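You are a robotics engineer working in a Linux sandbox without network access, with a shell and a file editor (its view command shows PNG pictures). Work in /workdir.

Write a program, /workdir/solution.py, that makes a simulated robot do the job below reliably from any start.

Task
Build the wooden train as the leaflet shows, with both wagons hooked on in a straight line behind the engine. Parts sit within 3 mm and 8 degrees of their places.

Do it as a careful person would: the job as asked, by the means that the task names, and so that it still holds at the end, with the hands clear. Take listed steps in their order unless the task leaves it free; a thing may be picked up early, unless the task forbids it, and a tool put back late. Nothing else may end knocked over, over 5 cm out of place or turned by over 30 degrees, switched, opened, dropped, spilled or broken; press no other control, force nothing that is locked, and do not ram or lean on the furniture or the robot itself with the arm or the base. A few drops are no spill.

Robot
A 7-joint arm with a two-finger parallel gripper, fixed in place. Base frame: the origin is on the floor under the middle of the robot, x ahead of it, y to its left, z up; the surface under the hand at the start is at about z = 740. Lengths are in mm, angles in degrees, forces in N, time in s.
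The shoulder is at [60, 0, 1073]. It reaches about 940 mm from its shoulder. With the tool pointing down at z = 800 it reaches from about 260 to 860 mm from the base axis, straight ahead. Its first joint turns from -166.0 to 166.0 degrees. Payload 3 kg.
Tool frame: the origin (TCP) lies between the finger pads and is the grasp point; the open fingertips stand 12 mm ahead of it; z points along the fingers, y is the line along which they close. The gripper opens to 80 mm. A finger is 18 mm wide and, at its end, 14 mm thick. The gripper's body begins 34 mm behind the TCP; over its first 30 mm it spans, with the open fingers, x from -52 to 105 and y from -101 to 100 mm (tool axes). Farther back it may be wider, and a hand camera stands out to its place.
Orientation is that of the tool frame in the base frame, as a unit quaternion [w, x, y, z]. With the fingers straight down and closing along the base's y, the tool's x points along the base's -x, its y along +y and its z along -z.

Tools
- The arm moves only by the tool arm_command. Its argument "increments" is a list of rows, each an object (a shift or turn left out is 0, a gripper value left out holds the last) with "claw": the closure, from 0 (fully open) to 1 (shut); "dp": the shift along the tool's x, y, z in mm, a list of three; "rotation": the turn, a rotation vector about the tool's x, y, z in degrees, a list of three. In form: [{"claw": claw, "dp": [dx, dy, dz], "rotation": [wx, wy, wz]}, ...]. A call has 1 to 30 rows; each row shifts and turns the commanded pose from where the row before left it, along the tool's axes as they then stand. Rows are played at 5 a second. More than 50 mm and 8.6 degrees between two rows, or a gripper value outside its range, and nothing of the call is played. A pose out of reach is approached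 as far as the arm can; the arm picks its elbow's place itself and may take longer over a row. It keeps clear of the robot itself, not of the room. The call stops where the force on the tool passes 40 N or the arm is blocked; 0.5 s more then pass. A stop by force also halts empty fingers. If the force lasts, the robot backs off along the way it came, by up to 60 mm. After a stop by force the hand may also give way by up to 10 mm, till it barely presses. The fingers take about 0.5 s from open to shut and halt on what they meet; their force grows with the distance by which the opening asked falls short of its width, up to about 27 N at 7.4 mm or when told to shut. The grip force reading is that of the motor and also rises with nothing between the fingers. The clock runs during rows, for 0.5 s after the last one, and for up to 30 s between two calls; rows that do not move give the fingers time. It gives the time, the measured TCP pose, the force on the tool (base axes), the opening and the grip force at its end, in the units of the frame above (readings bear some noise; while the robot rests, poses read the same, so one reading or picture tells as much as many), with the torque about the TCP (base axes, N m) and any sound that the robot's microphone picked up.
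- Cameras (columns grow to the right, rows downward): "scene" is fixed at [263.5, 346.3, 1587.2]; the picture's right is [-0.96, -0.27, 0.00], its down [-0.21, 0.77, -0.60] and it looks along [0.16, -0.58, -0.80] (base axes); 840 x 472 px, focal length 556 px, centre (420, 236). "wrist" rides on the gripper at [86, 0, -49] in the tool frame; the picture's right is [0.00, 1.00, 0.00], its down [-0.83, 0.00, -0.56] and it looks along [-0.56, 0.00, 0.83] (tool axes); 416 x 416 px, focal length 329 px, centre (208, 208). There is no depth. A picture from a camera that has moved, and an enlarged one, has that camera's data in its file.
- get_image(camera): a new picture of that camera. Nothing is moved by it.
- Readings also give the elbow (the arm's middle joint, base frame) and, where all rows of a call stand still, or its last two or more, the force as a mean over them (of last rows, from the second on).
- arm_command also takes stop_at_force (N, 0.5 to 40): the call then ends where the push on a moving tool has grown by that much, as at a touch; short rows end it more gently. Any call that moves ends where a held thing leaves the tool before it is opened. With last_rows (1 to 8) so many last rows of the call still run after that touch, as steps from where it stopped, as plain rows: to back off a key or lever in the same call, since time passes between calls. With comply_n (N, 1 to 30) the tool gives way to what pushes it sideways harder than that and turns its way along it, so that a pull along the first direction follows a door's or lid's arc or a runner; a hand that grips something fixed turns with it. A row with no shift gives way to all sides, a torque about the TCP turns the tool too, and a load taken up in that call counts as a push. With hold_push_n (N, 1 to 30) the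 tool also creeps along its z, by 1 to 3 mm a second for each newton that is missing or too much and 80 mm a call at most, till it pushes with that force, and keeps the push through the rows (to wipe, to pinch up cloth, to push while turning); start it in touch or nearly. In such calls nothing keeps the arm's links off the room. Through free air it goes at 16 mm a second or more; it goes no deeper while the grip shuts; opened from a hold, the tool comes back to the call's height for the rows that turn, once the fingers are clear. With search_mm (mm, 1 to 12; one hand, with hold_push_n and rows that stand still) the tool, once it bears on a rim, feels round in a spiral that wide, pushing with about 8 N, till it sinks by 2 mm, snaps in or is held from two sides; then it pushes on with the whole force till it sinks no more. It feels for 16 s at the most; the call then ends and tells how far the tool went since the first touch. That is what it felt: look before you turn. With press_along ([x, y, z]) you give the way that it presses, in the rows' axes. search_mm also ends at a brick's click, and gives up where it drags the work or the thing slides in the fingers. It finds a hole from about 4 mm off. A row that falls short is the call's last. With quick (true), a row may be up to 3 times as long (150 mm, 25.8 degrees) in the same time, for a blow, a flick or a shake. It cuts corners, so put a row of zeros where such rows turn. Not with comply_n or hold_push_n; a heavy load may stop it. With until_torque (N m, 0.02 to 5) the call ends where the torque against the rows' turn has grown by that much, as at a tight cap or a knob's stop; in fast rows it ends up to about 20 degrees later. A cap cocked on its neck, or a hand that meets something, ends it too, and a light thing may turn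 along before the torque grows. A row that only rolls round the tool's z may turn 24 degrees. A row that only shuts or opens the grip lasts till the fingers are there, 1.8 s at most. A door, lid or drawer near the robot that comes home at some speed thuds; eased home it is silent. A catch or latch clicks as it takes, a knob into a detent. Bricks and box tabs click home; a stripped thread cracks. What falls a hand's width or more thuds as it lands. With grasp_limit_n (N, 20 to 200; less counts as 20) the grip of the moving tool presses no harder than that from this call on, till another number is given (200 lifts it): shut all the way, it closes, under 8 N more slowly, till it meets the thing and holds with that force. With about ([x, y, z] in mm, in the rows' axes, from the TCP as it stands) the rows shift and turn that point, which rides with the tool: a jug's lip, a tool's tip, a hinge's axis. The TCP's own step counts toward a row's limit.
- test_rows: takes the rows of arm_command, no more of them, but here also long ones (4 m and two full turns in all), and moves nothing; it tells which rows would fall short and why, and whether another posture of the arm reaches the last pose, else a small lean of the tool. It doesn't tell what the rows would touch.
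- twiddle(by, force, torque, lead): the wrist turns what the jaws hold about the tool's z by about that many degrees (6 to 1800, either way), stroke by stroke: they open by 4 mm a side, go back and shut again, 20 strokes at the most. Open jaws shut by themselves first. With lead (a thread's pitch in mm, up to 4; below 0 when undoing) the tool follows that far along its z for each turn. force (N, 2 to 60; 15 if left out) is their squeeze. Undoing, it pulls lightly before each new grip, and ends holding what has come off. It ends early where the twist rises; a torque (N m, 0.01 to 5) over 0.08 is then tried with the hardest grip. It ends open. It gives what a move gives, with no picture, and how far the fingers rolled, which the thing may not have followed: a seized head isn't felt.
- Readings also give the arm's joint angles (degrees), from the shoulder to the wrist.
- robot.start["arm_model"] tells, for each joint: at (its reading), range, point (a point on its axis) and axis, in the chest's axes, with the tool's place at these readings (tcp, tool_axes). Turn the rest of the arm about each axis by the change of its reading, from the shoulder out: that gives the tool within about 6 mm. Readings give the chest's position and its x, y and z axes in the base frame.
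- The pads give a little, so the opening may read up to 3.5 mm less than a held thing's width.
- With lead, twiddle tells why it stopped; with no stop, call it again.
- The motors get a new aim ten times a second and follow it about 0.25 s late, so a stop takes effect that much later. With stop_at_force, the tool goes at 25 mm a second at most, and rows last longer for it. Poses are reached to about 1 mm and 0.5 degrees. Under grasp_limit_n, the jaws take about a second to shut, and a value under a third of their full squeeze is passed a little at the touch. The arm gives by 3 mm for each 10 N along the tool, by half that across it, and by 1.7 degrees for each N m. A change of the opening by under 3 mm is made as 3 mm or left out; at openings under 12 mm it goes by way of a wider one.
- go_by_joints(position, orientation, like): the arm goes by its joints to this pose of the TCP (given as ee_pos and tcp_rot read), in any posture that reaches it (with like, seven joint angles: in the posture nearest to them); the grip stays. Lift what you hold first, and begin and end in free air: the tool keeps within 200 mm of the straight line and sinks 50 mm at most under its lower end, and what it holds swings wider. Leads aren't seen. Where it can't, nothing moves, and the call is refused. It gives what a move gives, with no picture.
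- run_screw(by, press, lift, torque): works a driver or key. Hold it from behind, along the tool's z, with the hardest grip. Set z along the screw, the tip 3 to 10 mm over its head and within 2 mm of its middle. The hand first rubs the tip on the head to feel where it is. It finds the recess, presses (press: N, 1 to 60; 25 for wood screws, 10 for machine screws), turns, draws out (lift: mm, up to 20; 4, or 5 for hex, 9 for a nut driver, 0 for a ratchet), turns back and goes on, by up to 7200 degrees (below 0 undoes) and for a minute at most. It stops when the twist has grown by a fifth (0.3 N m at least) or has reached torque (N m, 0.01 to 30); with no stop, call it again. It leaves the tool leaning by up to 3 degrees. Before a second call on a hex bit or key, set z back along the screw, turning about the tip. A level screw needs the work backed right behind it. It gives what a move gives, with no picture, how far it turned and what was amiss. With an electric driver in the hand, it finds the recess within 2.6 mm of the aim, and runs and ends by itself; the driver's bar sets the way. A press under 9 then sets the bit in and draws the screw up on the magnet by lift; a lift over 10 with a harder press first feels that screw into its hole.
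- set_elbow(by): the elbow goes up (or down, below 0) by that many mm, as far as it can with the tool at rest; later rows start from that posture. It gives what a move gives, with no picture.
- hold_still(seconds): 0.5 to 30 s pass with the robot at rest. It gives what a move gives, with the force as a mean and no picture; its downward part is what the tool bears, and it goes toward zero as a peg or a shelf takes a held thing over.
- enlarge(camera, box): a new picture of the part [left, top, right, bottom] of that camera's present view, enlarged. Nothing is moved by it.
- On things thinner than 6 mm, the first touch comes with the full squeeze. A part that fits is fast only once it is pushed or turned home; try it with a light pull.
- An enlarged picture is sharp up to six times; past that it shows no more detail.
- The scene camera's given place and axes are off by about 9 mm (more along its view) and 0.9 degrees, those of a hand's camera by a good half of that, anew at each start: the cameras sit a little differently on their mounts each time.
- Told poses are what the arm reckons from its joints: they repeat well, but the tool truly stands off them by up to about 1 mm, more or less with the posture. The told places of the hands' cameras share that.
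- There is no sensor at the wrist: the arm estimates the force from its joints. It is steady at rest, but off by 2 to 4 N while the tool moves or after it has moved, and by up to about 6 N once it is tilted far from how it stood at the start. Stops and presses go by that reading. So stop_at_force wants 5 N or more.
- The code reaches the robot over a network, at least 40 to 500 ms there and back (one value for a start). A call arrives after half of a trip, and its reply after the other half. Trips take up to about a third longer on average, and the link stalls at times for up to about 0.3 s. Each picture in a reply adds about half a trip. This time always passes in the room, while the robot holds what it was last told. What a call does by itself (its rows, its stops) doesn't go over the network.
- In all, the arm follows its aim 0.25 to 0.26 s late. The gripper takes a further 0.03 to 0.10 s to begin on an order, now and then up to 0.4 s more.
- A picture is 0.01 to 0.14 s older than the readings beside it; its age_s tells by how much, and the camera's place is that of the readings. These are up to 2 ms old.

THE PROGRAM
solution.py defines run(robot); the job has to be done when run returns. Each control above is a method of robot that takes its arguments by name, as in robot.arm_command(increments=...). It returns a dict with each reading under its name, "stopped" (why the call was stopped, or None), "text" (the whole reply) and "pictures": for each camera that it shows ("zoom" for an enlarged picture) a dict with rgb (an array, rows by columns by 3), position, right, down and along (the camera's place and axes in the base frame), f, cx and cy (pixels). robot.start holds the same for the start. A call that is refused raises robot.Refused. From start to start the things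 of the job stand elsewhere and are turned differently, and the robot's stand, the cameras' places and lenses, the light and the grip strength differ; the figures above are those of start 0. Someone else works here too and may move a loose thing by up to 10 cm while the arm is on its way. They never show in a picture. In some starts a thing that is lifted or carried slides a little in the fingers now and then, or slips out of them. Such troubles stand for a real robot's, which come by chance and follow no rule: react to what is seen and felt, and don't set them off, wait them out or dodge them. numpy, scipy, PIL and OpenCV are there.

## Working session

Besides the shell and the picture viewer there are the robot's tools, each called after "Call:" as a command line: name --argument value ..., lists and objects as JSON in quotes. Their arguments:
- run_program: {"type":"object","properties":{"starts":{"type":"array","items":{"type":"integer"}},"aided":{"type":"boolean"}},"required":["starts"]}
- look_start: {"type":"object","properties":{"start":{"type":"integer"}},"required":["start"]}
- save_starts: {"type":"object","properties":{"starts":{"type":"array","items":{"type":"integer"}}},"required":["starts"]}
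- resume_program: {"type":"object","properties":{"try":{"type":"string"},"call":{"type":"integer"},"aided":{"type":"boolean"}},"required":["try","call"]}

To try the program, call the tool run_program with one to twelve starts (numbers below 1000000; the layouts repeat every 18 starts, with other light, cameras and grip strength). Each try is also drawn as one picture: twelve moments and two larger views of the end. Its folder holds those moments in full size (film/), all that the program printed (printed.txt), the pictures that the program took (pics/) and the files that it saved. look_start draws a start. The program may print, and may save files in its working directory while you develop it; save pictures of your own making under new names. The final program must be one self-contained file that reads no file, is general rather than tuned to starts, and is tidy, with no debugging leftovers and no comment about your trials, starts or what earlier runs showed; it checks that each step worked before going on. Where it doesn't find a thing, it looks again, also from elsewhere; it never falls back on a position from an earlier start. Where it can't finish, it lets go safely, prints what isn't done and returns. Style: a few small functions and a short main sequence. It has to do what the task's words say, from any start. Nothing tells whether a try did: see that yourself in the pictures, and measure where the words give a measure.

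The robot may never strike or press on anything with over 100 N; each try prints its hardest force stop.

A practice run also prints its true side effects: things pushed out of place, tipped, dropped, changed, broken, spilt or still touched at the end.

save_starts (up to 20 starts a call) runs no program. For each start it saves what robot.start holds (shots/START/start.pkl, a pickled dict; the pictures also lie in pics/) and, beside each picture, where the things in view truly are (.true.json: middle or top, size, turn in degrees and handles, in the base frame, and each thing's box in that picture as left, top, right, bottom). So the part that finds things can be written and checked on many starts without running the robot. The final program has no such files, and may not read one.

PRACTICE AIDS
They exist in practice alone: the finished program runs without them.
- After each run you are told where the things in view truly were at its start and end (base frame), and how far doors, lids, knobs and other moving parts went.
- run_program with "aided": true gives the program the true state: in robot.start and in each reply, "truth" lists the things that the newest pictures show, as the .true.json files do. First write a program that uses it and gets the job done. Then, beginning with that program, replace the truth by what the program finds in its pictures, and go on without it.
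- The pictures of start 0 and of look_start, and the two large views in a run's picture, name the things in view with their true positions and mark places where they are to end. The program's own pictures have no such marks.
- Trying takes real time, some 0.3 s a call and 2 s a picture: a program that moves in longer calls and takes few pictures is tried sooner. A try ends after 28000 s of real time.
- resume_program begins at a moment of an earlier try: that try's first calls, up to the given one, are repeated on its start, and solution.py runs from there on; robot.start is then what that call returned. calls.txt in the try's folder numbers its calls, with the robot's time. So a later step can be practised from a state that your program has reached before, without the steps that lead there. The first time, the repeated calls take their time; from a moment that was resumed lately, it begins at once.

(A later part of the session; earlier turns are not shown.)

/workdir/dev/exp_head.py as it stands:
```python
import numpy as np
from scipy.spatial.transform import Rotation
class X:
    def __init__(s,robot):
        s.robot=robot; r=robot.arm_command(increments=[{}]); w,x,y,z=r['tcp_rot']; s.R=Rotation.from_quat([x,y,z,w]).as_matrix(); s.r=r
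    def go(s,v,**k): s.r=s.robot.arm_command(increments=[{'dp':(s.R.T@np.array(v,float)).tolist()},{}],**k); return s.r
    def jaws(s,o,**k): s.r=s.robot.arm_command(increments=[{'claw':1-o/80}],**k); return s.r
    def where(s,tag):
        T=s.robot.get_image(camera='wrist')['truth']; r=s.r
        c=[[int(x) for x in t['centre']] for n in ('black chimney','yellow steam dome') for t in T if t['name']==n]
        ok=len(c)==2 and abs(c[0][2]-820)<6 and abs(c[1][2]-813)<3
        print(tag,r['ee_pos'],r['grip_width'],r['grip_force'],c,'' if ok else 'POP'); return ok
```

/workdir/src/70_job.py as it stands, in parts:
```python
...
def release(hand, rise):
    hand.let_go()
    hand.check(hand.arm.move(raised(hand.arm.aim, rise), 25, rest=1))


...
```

Call:
resume_program --try "runs/016_start9" --call 127 --aided true

```text
start 9: the program ran to its end; ended at 269 s after 39 calls; force stops 0; side effects: none; picture: runs/019_start9/film.png
truly, at the start (base frame, mm): toy engine middle [665.0, -37.0, 787.0], turned -112.0 degrees; red boiler block middle [449.0, 18.0, 760.0], turned -151.0 degrees; black chimney middle [830.0, -59.0, 762.0], turned -171.0 degrees; yellow steam dome middle [610.0, 115.0, 757.0], turned -82.0 degrees; yellow cab block middle [790.0, -115.0, 762.0], turned -77.0 degrees; black cab roof middle [519.0, -88.0, 748.0], turned -85.0 degrees; goods wagon middle [685.0, -471.0, 788.0], turned -92.0 degrees; orange long block middle [478.0, -389.0, 751.0], turned -2.0 degrees; white round block middle [675.0, -193.0, 751.0], turned 177.0 degrees; teal long block middle [784.0, 23.0, 751.0], turned 150.0 degrees; yellow round block middle [515.0, -487.0, 751.0], turned 140.0 degrees; green plank middle [508.0, 123.0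, 746.0], turned 19.0 degrees; milk wagon middle [601.0, -513.0, 767.0], turned -96.0 degrees; toy milk churn middle [774.0, -172.0, 763.0], turned -71.0 degrees; toy milk churn middle [442.0, -180.0, 763.0], turned -147.0 degrees; toy milk churn middle [425.0, -481.0, 763.0], turned 5.0 degrees
truly, at the end (base frame, mm): toy engine middle [665.0, -38.0, 787.0], turned -112.0 degrees; red boiler block middle [678.0, -7.0, 790.0], turned -112.0 degrees; yellow steam dome middle [758.0, 1.0, 751.0], turned -121.0 degrees; yellow cab block middle [658.0, -58.0, 792.0], turned -112.0 degrees; black cab roof middle [657.0, -58.0, 821.0], turned -112.0 degrees; goods wagon middle [685.0, -471.0, 788.0], turned -92.0 degrees; orange long block middle [478.0, -389.0, 751.0], turned -2.0 degrees; white round block middle [675.0, -193.0, 751.0], turned 177.0 degrees; teal long block middle [784.0, 23.0, 751.0], turned 150.0 degrees; yellow round block middle [515.0, -487.0, 751.0], turned 140.0 degrees; green plank middle [508.0, 123.0, 746.0], turned 19.0 degrees; milk wagon middle [601.0, -513.0, 767.0], turned -96.0 degrees; toy milk churn middle [774.0, -172.0, 763.0], turned -71.0 degrees; toy milk churn middle [442.0, -180.0, 763.0], turned -147.0 degrees; toy milk churn middle [425.0, -481.0, 763.0], turned 5.0 degrees; orange tail lamp middle [811.0, -341.0, 757.0], turned 120.0 degrees
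24 t257.4 w23.8 g0.2 F[-0.7, 3.0, -1.0] ch[687, 14, 818, -122] bo[681, -2, 790, -112]
27 t258.9 w26.7 g0.0 F[-0.7, 3.0, -1.0] ch[687, 14, 818, -122] bo[681, -2, 790, -112]
27 t260.1 w26.7 g0.1 F[-0.7, 3.0, -1.0] ch[687, 14, 818, -122] bo[681, -2, 790, -112]
37 t261.3 w36.6 g0.1 F[-0.6, 3.1, -0.9] ch[687, 14, 818, -122] bo[681, -2, 790, -112]
37 t262.3 w36.6 g0.1 F[-0.7, 3.0, -0.9] ch[687, 14, 818, -122] bo[681, -2, 790, -112]
shut t264.8 w23.4 g39.9 F[-0.3, 2.8, -0.2] ch[687, 14, 818, -122] bo[681, -2, 790, -112]
3 [-0.6 -0.9  0. ] t266.0 w23.4 g39.8 F[0.7, 3.1, -0.3] ch[686, 13, 818, -122] bo[680, -2, 790, -112]
21 t267.0 w23.4 g20.2 F[0.7, 2.9, -0.3] ch[686, 13, 818, -122] bo[680, -2, 790, -112]
24 t268.6 w24.4 g0.1 F[0.7, 2.8, -0.3] ch[866, 462, 750, -177] bo[678, -7, 790, -112]
```

```bash
cd /workdir && cat >> dev/exp_head.py <<'EOF'
    def note(s,tag):
        r=s.r; g=lambda n:next(([*map(int,t['centre']),int(t['yaw'])] for t in r['truth'] if t['name']==n),None)
        c=g('black chimney'); s.L=getattr(s,'L',[])+[f"{tag} w{r['grip_width']} g{r['grip_force']} F{r['force']} ch{c}"]
        ok=c and abs(c[2]-820)<5
        if not ok: print('\n'.join(s.L[-3:]),'POP')
        return ok
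    def free(s):
        s.robot.get_image(camera='wrist')
        for o in (21,24,37): s.jaws(o)
        return s.note('first')
    def cycles(s,tag,n,side=1.0,up=0.0,steps=(37,),seed=0):
        rng=np.random.default_rng(seed)
        for i in range(n):
            s.jaws(0); s.note('shut'); w=s.r['grip_width']; v=np.r_[rng.uniform(-side,side,2),rng.uniform(0,up)]
            if side or up: s.go(v); s.note(v.round(1))
            for o in steps: s.jaws(o)
            if not s.note(f'{tag} {i}'): return False
            if side or up: s.go(-v)
        print(tag,n,'fine, width',w); return True
EOF
cat dev/exp_head.py - > solution.py <<'EOF'
def run(robot):
    x=X(robot)
    if not x.free(): return
    x.go((0,0,-10))
    if not x.cycles('low',15): return
    x.go((0,0,20))
    if not x.cycles('high',15): return
    x.go((0,0,-10))
    if not x.cycles('still',15,0): return
EOF
```

```text
(no output)
```

Call:
resume_program --try "runs/016_start9" --call 127 --aided true

```text
start 9: the program ran to its end; ended at 253 s after 25 calls; force stops 0; side effects: none; picture: runs/020_start9/film.png
truly, at the start (base frame, mm): toy engine middle [665.0, -37.0, 787.0], turned -112.0 degrees; red boiler block middle [449.0, 18.0, 760.0], turned -151.0 degrees; black chimney middle [830.0, -59.0, 762.0], turned -171.0 degrees; yellow steam dome middle [610.0, 115.0, 757.0], turned -82.0 degrees; yellow cab block middle [790.0, -115.0, 762.0], turned -77.0 degrees; black cab roof middle [519.0, -88.0, 748.0], turned -85.0 degrees; goods wagon middle [685.0, -471.0, 788.0], turned -92.0 degrees; orange long block middle [478.0, -389.0, 751.0], turned -2.0 degrees; white round block middle [675.0, -193.0, 751.0], turned 177.0 degrees; teal long block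 middle [784.0, 23.0, 751.0], turned 150.0 degrees; yellow round block middle [515.0, -487.0, 751.0], turned 140.0 degrees; green plank middle [508.0, 123.0, 746.0], turned 19.0 degrees; milk wagon middle [601.0, -513.0, 767.0], turned -96.0 degrees; toy milk churn middle [774.0, -172.0, 763.0], turned -71.0 degrees; toy milk churn middle [442.0, -180.0, 763.0], turned -147.0 degrees; toy milk churn middle [425.0, -481.0, 763.0], turned 5.0 degrees
truly, at the end (base frame, mm): toy engine middle [668.0, -32.0, 787.0], turned -112.0 degrees; red boiler block middle [680.0, -1.0, 790.0], turned -114.0 degrees; black chimney middle [734.0, 30.0, 757.0], turned -178.0 degrees; yellow steam dome middle [568.0, 46.0, 756.0], turned 111.0 degrees; yellow cab block middle [660.0, -53.0, 792.0], turned -112.0 degrees; black cab roof middle [659.0, -54.0, 821.0], turned -112.0 degrees; goods wagon middle [685.0, -471.0, 788.0], turned -92.0 degrees; orange long block middle [478.0, -389.0, 751.0], turned -2.0 degrees; white round block middle [675.0, -193.0, 751.0], turned 177.0 degrees; teal long block middle [785.0, 23.0, 751.0], turned 150.0 degrees; yellow round block middle [515.0, -487.0, 751.0], turned 140.0 degrees; green plank middle [508.0, 123.0, 746.0], turned 19.0 degrees; milk wagon middle [601.0, -513.0, 767.0], turned -96.0 degrees; toy milk churn middle [774.0, -172.0, 763.0], turned -71.0 degrees; toy milk churn middle [442.0, -180.0, 763.0], turned -147.0 degrees; toy milk churn middle [425.0, -481.0, 763.0], turned 5.0 degrees
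shut w17.8 g39.7 F[-1.9, 3.6, 0.2] ch[686, 13, 820, -121]
[ 0.7 -0.9  0. ] w17.8 g39.9 F[-2.2, 3.8, 0.6] ch[687, 12, 820, -121]
low 4 w36.6 g0.0 F[-2.2, 3.8, 0.7] ch[726, 55, 761, -164] POP
```

```bash
cd /workdir
cat dev/exp_head.py - > solution.py <<'EOF'
def run(robot):
    x=X(robot)
    if not x.free(): return
    if not x.cycles('wide',20,steps=(80,)): return
    if not x.cycles('still',20,0): return
    x.go((0,0,10))
    if not x.cycles('high',20): return
EOF
```

```text
(no output)
```

Call:
resume_program --try "runs/016_start9" --call 127 --aided true

```text
start 9: the program ran to its end; ended at 254 s after 24 calls; force stops 0; side effects: none; picture: runs/021_start9/film.png
truly, at the start (base frame, mm): toy engine middle [665.0, -37.0, 787.0], turned -112.0 degrees; red boiler block middle [449.0, 18.0, 760.0], turned -151.0 degrees; black chimney middle [830.0, -59.0, 762.0], turned -171.0 degrees; yellow steam dome middle [610.0, 115.0, 757.0], turned -82.0 degrees; yellow cab block middle [790.0, -115.0, 762.0], turned -77.0 degrees; black cab roof middle [519.0, -88.0, 748.0], turned -85.0 degrees; goods wagon middle [685.0, -471.0, 788.0], turned -92.0 degrees; orange long block middle [478.0, -389.0, 751.0], turned -2.0 degrees; white round block middle [675.0, -193.0, 751.0], turned 177.0 degrees; teal long block middle [784.0, 23.0, 751.0], turned 150.0 degrees; yellow round block middle [515.0, -487.0, 751.0], turned 140.0 degrees; green plank middle [508.0, 123.0, 746.0], turned 19.0 degrees; milk wagon middle [601.0, -513.0, 767.0], turned -96.0 degrees; toy milk churn middle [774.0, -172.0, 763.0], turned -71.0 degrees; toy milk churn middle [442.0, -180.0, 763.0], turned -147.0 degrees; toy milk churn middle [425.0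, -481.0, 763.0], turned 5.0 degrees
truly, at the end (base frame, mm): toy engine middle [666.0, -35.0, 787.0], turned -111.0 degrees; red boiler block middle [677.0, -4.0, 790.0], turned -110.0 degrees; black chimney middle [779.0, 73.0, 750.0], turned 126.0 degrees; yellow cab block middle [659.0, -55.0, 792.0], turned -111.0 degrees; black cab roof middle [658.0, -56.0, 821.0], turned -111.0 degrees; goods wagon middle [685.0, -471.0, 788.0], turned -92.0 degrees; orange long block middle [478.0, -389.0, 751.0], turned -2.0 degrees; white round block middle [675.0, -193.0, 751.0], turned 177.0 degrees; teal long block middle [784.0, 23.0, 751.0], turned 150.0 degrees; yellow round block middle [515.0, -487.0, 751.0], turned 140.0 degrees; green plank middle [508.0, 123.0, 746.0], turned 19.0 degrees; milk wagon middle [601.0, -513.0, 767.0], turned -96.0 degrees; toy milk churn middle [774.0, -172.0, 763.0], turned -71.0 degrees; toy milk churn middle [442.0, -180.0, 763.0], turned -147.0 degrees; toy milk churn middle [425.0, -481.0, 763.0], turned 5.0 degrees; orange tail lamp middle [811.0, -341.0, 757.0], turned 120.0 degrees
shut w23.4 g39.8 F[-0.9, 4.3, -1.1] ch[686, 13, 818, -118]
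[ 0.7 -0.9  0. ] w23.4 g39.6 F[-1.7, 5.2, -0.8] ch[686, 12, 818, -118]
wide 4 w79.9 g0.0 F[-1.6, 5.2, -0.8] ch[781, 70, 751, 152] POP
```

```bash
cd /workdir && cat >> dev/exp_head.py <<'EOF'
    def fixed(s,tag,n,fwd,lat,up=0,steps=(37,)):
        a=np.radians(68); v=np.r_[fwd*np.array([np.cos(a),np.sin(a)])+lat*np.array([np.sin(a),-np.cos(a)]),up]
        for i in range(n):
            v[:2]*=-1
            s.jaws(0); s.note('shut'); p=np.array(s.r['ee_pos']); s.go(v); s.note(f"{v.round(1)} moved {(s.r['ee_pos']-p).round(1)}")
            for o in steps: s.jaws(o)
            if not s.note(f'{tag} {i}'): return False
            if up: s.go((0,0,-up))
        print(tag,n,'fine'); return True
EOF
cat dev/exp_head.py - > solution.py <<'EOF'
def run(robot):
    x=X(robot)
    x.free() and x.cycles('still',20,0) and x.fixed('up',10,0,0,2.5) and x.fixed('fwd',14,2.5,0) and x.fixed('lat',14,0,2.5)
EOF
```

```text
(no output)
```

Call:
resume_program --try "runs/016_start9" --call 127 --aided true

```text
start 9: the program ran to its end; ended at 240 s after 15 calls; force stops 0; side effects: none; picture: runs/022_start9/film.png
truly, at the start (base frame, mm): toy engine middle [665.0, -37.0, 787.0], turned -112.0 degrees; red boiler block middle [449.0, 18.0, 760.0], turned -151.0 degrees; black chimney middle [830.0, -59.0, 762.0], turned -171.0 degrees; yellow steam dome middle [610.0, 115.0, 757.0], turned -82.0 degrees; yellow cab block middle [790.0, -115.0, 762.0], turned -77.0 degrees; black cab roof middle [519.0, -88.0, 748.0], turned -85.0 degrees; goods wagon middle [685.0, -471.0, 788.0], turned -92.0 degrees; orange long block middle [478.0, -389.0, 751.0], turned -2.0 degrees; white round block middle [675.0, -193.0, 751.0], turned 177.0 degrees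; teal long block middle [784.0, 23.0, 751.0], turned 150.0 degrees; yellow round block middle [515.0, -487.0, 751.0], turned 140.0 degrees; green plank middle [508.0, 123.0, 746.0], turned 19.0 degrees; milk wagon middle [601.0, -513.0, 767.0], turned -96.0 degrees; toy milk churn middle [774.0, -172.0, 763.0], turned -71.0 degrees; toy milk churn middle [442.0, -180.0, 763.0], turned -147.0 degrees; toy milk churn middle [425.0, -481.0, 763.0], turned 5.0 degrees
truly, at the end (base frame, mm): toy engine middle [668.0, -32.0, 787.0], turned -112.0 degrees; red boiler block middle [680.0, -1.0, 790.0], turned -111.0 degrees; black chimney middle [544.0, -197.0, 758.0], turned 135.0 degrees; yellow steam dome middle [830.0, -57.0, 756.0], turned -40.0 degrees; yellow cab block middle [660.0, -54.0, 792.0], turned -112.0 degrees; black cab roof middle [659.0, -54.0, 821.0], turned -112.0 degrees; goods wagon middle [685.0, -471.0, 788.0], turned -92.0 degrees; orange long block middle [478.0, -389.0, 751.0], turned -2.0 degrees; white round block middle [675.0, -193.0, 751.0], turned 177.0 degrees; teal long block middle [784.0, 23.0, 751.0], turned 150.0 degrees; yellow round block middle [515.0, -487.0, 751.0], turned 140.0 degrees; green plank middle [508.0, 123.0, 746.0], turned 19.0 degrees; milk wagon middle [601.0, -513.0, 767.0], turned -96.0 degrees; toy milk churn middle [774.0, -172.0, 763.0], turned -71.0 degrees; toy milk churn middle [442.0, -180.0, 763.0], turned -147.0 degrees; toy milk churn middle [425.0, -481.0, 763.0], turned 5.0 degrees
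still 3 w37.6 g0.1 F[-0.5, 3.4, 0.4] ch[687, 11, 818, -118]
shut w23.4 g40.0 F[-0.7, 3.2, 0.2] ch[685, 12, 818, -118]
still 4 w37.3 g0.1 F[-0.8, 3.2, 0.1] ch[559, -186, 783, 103] POP
```

```bash
cd /workdir && grep -E "jaws 0" runs/016_start9/log.txt | head -5; cat dev/exp_head.py - > solution.py <<'EOF'
def run(robot):
    x=X(robot); robot.get_image(camera='wrist'); rng=np.random.default_rng(0)
    name='black chimney' if x.r['grip_width']>22.5 else 'yellow steam dome'
    g=lambda:next((np.array(t['centre']) for t in x.r['truth'] if t['name']==name),np.zeros(3))
    x.jaws(0); c=g()
    for i in range(30):
        x.jaws(0); v=np.r_[rng.uniform(-1,1,2),0]; x.go(v); x.jaws(37); 
        if abs(g()[2]-c[2])>3: print(name,'POP',i,c,g()); return
        x.go(-v)
    print(name,'fine',c,g())
EOF
```

```text
[41 t84]   jaws 0 42.9 39.5
[60 t114]   jaws 0 50.2 40.6
[79 t146]   jaws 0 41.2 39.5
[98 t177]   jaws 0 20.8 40.0
[119 t208]   jaws 0 23.8 40.4
```

Call:
resume_program --try "runs/016_start9" --call 106 --aided true

```text
start 9: the program ran to its end; ended at 215 s after 22 calls; force stops 0; side effects: none; picture: runs/023_start9/film.png
truly, at the start (base frame, mm): toy engine middle [665.0, -37.0, 787.0], turned -112.0 degrees; red boiler block middle [449.0, 18.0, 760.0], turned -151.0 degrees; black chimney middle [830.0, -59.0, 762.0], turned -171.0 degrees; yellow steam dome middle [610.0, 115.0, 757.0], turned -82.0 degrees; yellow cab block middle [790.0, -115.0, 762.0], turned -77.0 degrees; black cab roof middle [519.0, -88.0, 748.0], turned -85.0 degrees; goods wagon middle [685.0, -471.0, 788.0], turned -92.0 degrees; orange long block middle [478.0, -389.0, 751.0], turned -2.0 degrees; white round block middle [675.0, -193.0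, 751.0], turned 177.0 degrees; teal long block middle [784.0, 23.0, 751.0], turned 150.0 degrees; yellow round block middle [515.0, -487.0, 751.0], turned 140.0 degrees; green plank middle [508.0, 123.0, 746.0], turned 19.0 degrees; milk wagon middle [601.0, -513.0, 767.0], turned -96.0 degrees; toy milk churn middle [774.0, -172.0, 763.0], turned -71.0 degrees; toy milk churn middle [442.0, -180.0, 763.0], turned -147.0 degrees; toy milk churn middle [425.0, -481.0, 763.0], turned 5.0 degrees
truly, at the end (base frame, mm): toy engine middle [667.0, -35.0, 787.0], turned -112.0 degrees; red boiler block middle [681.0, -5.0, 790.0], turned -112.0 degrees; black chimney middle [830.0, -59.0, 762.0], turned -171.0 degrees; yellow steam dome middle [587.0, 224.0, 751.0], turned 22.0 degrees; yellow cab block middle [659.0, -56.0, 792.0], turned -112.0 degrees; black cab roof middle [659.0, -57.0, 821.0], turned -113.0 degrees; goods wagon middle [685.0, -471.0, 788.0], turned -92.0 degrees; orange long block middle [478.0, -389.0, 751.0], turned -2.0 degrees; white round block middle [675.0, -193.0, 751.0], turned 177.0 degrees; teal long block middle [784.0, 23.0, 751.0], turned 150.0 degrees; yellow round block middle [515.0, -487.0, 751.0], turned 140.0 degrees; green plank middle [508.0, 123.0, 746.0], turned 19.0 degrees; milk wagon middle [601.0, -513.0, 767.0], turned -96.0 degrees; toy milk churn middle [774.0, -172.0, 763.0], turned -71.0 degrees; toy milk churn middle [442.0, -180.0, 763.0], turned -147.0 degrees; toy milk churn middle [425.0, -481.0, 763.0], turned 5.0 degrees
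yellow steam dome POP 4 [673. -19. 813.] [587. 224. 751.]
```

```bash
cd /workdir
cat dev/exp_head.py - > solution.py <<'EOF'
def run(robot):
    x=X(robot); robot.get_image(camera='wrist'); rng=np.random.default_rng(0)
    for h in (13,11):
      for i in range(15):
        x.jaws(0); x.note('shut'); v=np.r_[rng.uniform(-.5,.5,2),h]; x.go(v); x.jaws(37)
        if not x.note(f'{h} {i} {v.round(1)}'): return
        x.go(-v)
      print(h,'fine',x.L[-1])
EOF
```

```text
(no output)
```

Call:
resume_program --try "runs/016_start9" --call 127 --aided true

```text
start 9: the program ran to its end; ended at 262 s after 33 calls; force stops 0; side effects: none; picture: runs/024_start9/film.png
truly, at the start (base frame, mm): toy engine middle [665.0, -37.0, 787.0], turned -112.0 degrees; red boiler block middle [449.0, 18.0, 760.0], turned -151.0 degrees; black chimney middle [830.0, -59.0, 762.0], turned -171.0 degrees; yellow steam dome middle [610.0, 115.0, 757.0], turned -82.0 degrees; yellow cab block middle [790.0, -115.0, 762.0], turned -77.0 degrees; black cab roof middle [519.0, -88.0, 748.0], turned -85.0 degrees; goods wagon middle [685.0, -471.0, 788.0], turned -92.0 degrees; orange long block middle [478.0, -389.0, 751.0], turned -2.0 degrees; white round block middle [675.0, -193.0, 751.0], turned 177.0 degrees; teal long block middle [784.0, 23.0, 751.0], turned 150.0 degrees; yellow round block middle [515.0, -487.0, 751.0], turned 140.0 degrees; green plank middle [508.0, 123.0, 746.0], turned 19.0 degrees; milk wagon middle [601.0, -513.0, 767.0], turned -96.0 degrees; toy milk churn middle [774.0, -172.0, 763.0], turned -71.0 degrees; toy milk churn middle [442.0, -180.0, 763.0], turned -147.0 degrees; toy milk churn middle [425.0, -481.0,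 763.0], turned 5.0 degrees
truly, at the end (base frame, mm): toy engine middle [666.0, -36.0, 787.0], turned -112.0 degrees; red boiler block middle [678.0, -5.0, 790.0], turned -111.0 degrees; yellow steam dome middle [537.0, -5.0, 751.0], turned 99.0 degrees; yellow cab block middle [659.0, -56.0, 792.0], turned -112.0 degrees; black cab roof middle [658.0, -57.0, 821.0], turned -112.0 degrees; goods wagon middle [685.0, -471.0, 788.0], turned -92.0 degrees; orange long block middle [478.0, -389.0, 751.0], turned -2.0 degrees; white round block middle [675.0, -193.0, 751.0], turned 177.0 degrees; teal long block middle [784.0, 23.0, 751.0], turned 150.0 degrees; yellow round block middle [515.0, -487.0, 751.0], turned 140.0 degrees; green plank middle [508.0, 124.0, 746.0], turned 19.0 degrees; milk wagon middle [601.0, -513.0, 767.0], turned -96.0 degrees; toy milk churn middle [774.0, -172.0, 763.0], turned -71.0 degrees; toy milk churn middle [442.0, -180.0, 763.0], turned -147.0 degrees; toy milk churn middle [425.0, -481.0, 763.0], turned 5.0 degrees; orange tail lamp middle [811.0, -341.0, 757.0], turned 120.0 degrees
shut w16.5 g40.0 F[-0.8, 4.1, 1.7] ch[688, 19, 824, -130]
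13 5 [ 0.3 -0.5 13. ] w36.6 g0.1 F[-0.6, 2.8, 0.2] ch[689, 19, 824, -129]
shut w16.5 g40.3 F[-0.5, 4.4, 1.8] ch[688, 19, 825, -129] POP
shut w16.5 g40.3 F[-0.5, 4.4, 1.8] ch[688, 19, 825, -129]
13 6 [ 0.4 -0.5 13. ] w36.6 g0.1 F[0.1, 3.9, -0.7] ch[689, 19, 824, -125]
shut w16.8 g39.7 F[-0.4, 3.9, 0.8] ch[688, 19, 825, -125] POP
13 6 [ 0.4 -0.5 13. ] w36.6 g0.1 F[0.1, 3.9, -0.7] ch[689, 19, 824, -125]
shut w16.8 g39.7 F[-0.4, 3.9, 0.8] ch[688, 19, 825, -125]
13 7 [ 0.2 -0.3 13. ] w37.0 g0.1 F[0.0, 3.5, -2.2] ch[695, 56, 751, 169] POP
```

```bash
cd /workdir
cat dev/exp_head.py - > solution.py <<'EOF'
import cv2
def run(robot):
    x=X(robot)
    if not x.free(): return
    ims=[]
    for i in range(14):
        r=robot.get_image(camera='wrist'); ims.append(r['pictures']['wrist']['rgb'])
        g=lambda n:next(([*map(int,t['centre'][:2]),int(t['yaw'])] for t in r['truth'] if t['name']==n),None)
        if i%3==0: print(g('black chimney'),g('yellow steam dome'),g('red boiler block'),g('toy engine'))
        if i>5: robot.hold_still(seconds=8)
    np.save('ims.npy',np.array(ims))
EOF
```

```text
(no output)
```

Call:
resume_program --try "runs/016_start9" --call 127 --aided true

```text
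start 9: the program ran to its end; ended at 306 s after 27 calls; force stops 0; side effects: none; picture: runs/025_start9/film.png
truly, at the start (base frame, mm): toy engine middle [665.0, -37.0, 787.0], turned -112.0 degrees; red boiler block middle [449.0, 18.0, 760.0], turned -151.0 degrees; black chimney middle [830.0, -59.0, 762.0], turned -171.0 degrees; yellow steam dome middle [610.0, 115.0, 757.0], turned -82.0 degrees; yellow cab block middle [790.0, -115.0, 762.0], turned -77.0 degrees; black cab roof middle [519.0, -88.0, 748.0], turned -85.0 degrees; goods wagon middle [685.0, -471.0, 788.0], turned -92.0 degrees; orange long block middle [478.0, -389.0, 751.0], turned -2.0 degrees; white round block middle [675.0, -193.0, 751.0], turned 177.0 degrees; teal long block middle [784.0, 23.0, 751.0], turned 150.0 degrees; yellow round block middle [515.0, -487.0, 751.0], turned 140.0 degrees; green plank middle [508.0, 123.0, 746.0], turned 19.0 degrees; milk wagon middle [601.0, -513.0, 767.0], turned -96.0 degrees; toy milk churn middle [774.0, -172.0, 763.0], turned -71.0 degrees; toy milk churn middle [442.0, -180.0, 763.0], turned -147.0 degrees; toy milk churn middle [425.0, -481.0, 763.0], turned 5.0 degrees
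truly, at the end (base frame, mm): toy engine middle [667.0, -35.0, 787.0], turned -112.0 degrees; red boiler block middle [680.0, -3.0, 790.0], turned -112.0 degrees; black chimney middle [688.0, 11.0, 818.0], turned -117.0 degrees; yellow steam dome middle [672.0, -19.0, 813.0], turned -96.0 degrees; yellow cab block middle [659.0, -56.0, 792.0], turned -112.0 degrees; black cab roof middle [658.0, -57.0, 821.0], turned -112.0 degrees; goods wagon middle [685.0, -471.0, 788.0], turned -92.0 degrees; orange long block middle [478.0, -389.0, 751.0], turned -2.0 degrees; white round block middle [675.0, -193.0, 751.0], turned 177.0 degrees; teal long block middle [784.0, 23.0, 751.0], turned 150.0 degrees; yellow round block middle [515.0, -487.0, 751.0], turned 140.0 degrees; green plank middle [508.0, 123.0, 746.0], turned 19.0 degrees; milk wagon middle [601.0, -513.0, 767.0], turned -96.0 degrees; toy milk churn middle [774.0, -172.0, 763.0], turned -71.0 degrees; toy milk churn middle [442.0, -180.0, 763.0], turned -147.0 degrees; toy milk churn middle [425.0, -481.0, 763.0], turned 5.0 degrees
[688, 11, -117] [672, -19, -96] [680, -3, -112] [667, -35, -112]
[688, 11, -117] [672, -19, -96] [680, -3, -112] [667, -35, -112]
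[688, 11, -117] [672, -19, -96] [680, -3, -112] [667, -35, -112]
[688, 11, -117] [672, -19, -96] [680, -3, -112] [667, -35, -112]
[688, 11, -117] [672, -19, -96] [680, -3, -112] [667, -35, -112]
```

```bash
cd /workdir && python3 -c "
import cv2,numpy as np,glob
I=np.load(sorted(glob.glob('runs/*/ims.npy'))[-1]).astype('f4')
B=[cv2.GaussianBlur(i,(0,0),1) for i in I]
D=[np.clip(128+4*(B[k+1]-B[k]),0,255) for k in (0,1,3,6,8,10,12)]
T=[I[0]]+D
cv2.imwrite('dev/a.png',np.vstack([np.hstack(T[:4]),np.hstack(T[4:])])[...,::-1].astype('u1'))"
```

```text
(no output)
```

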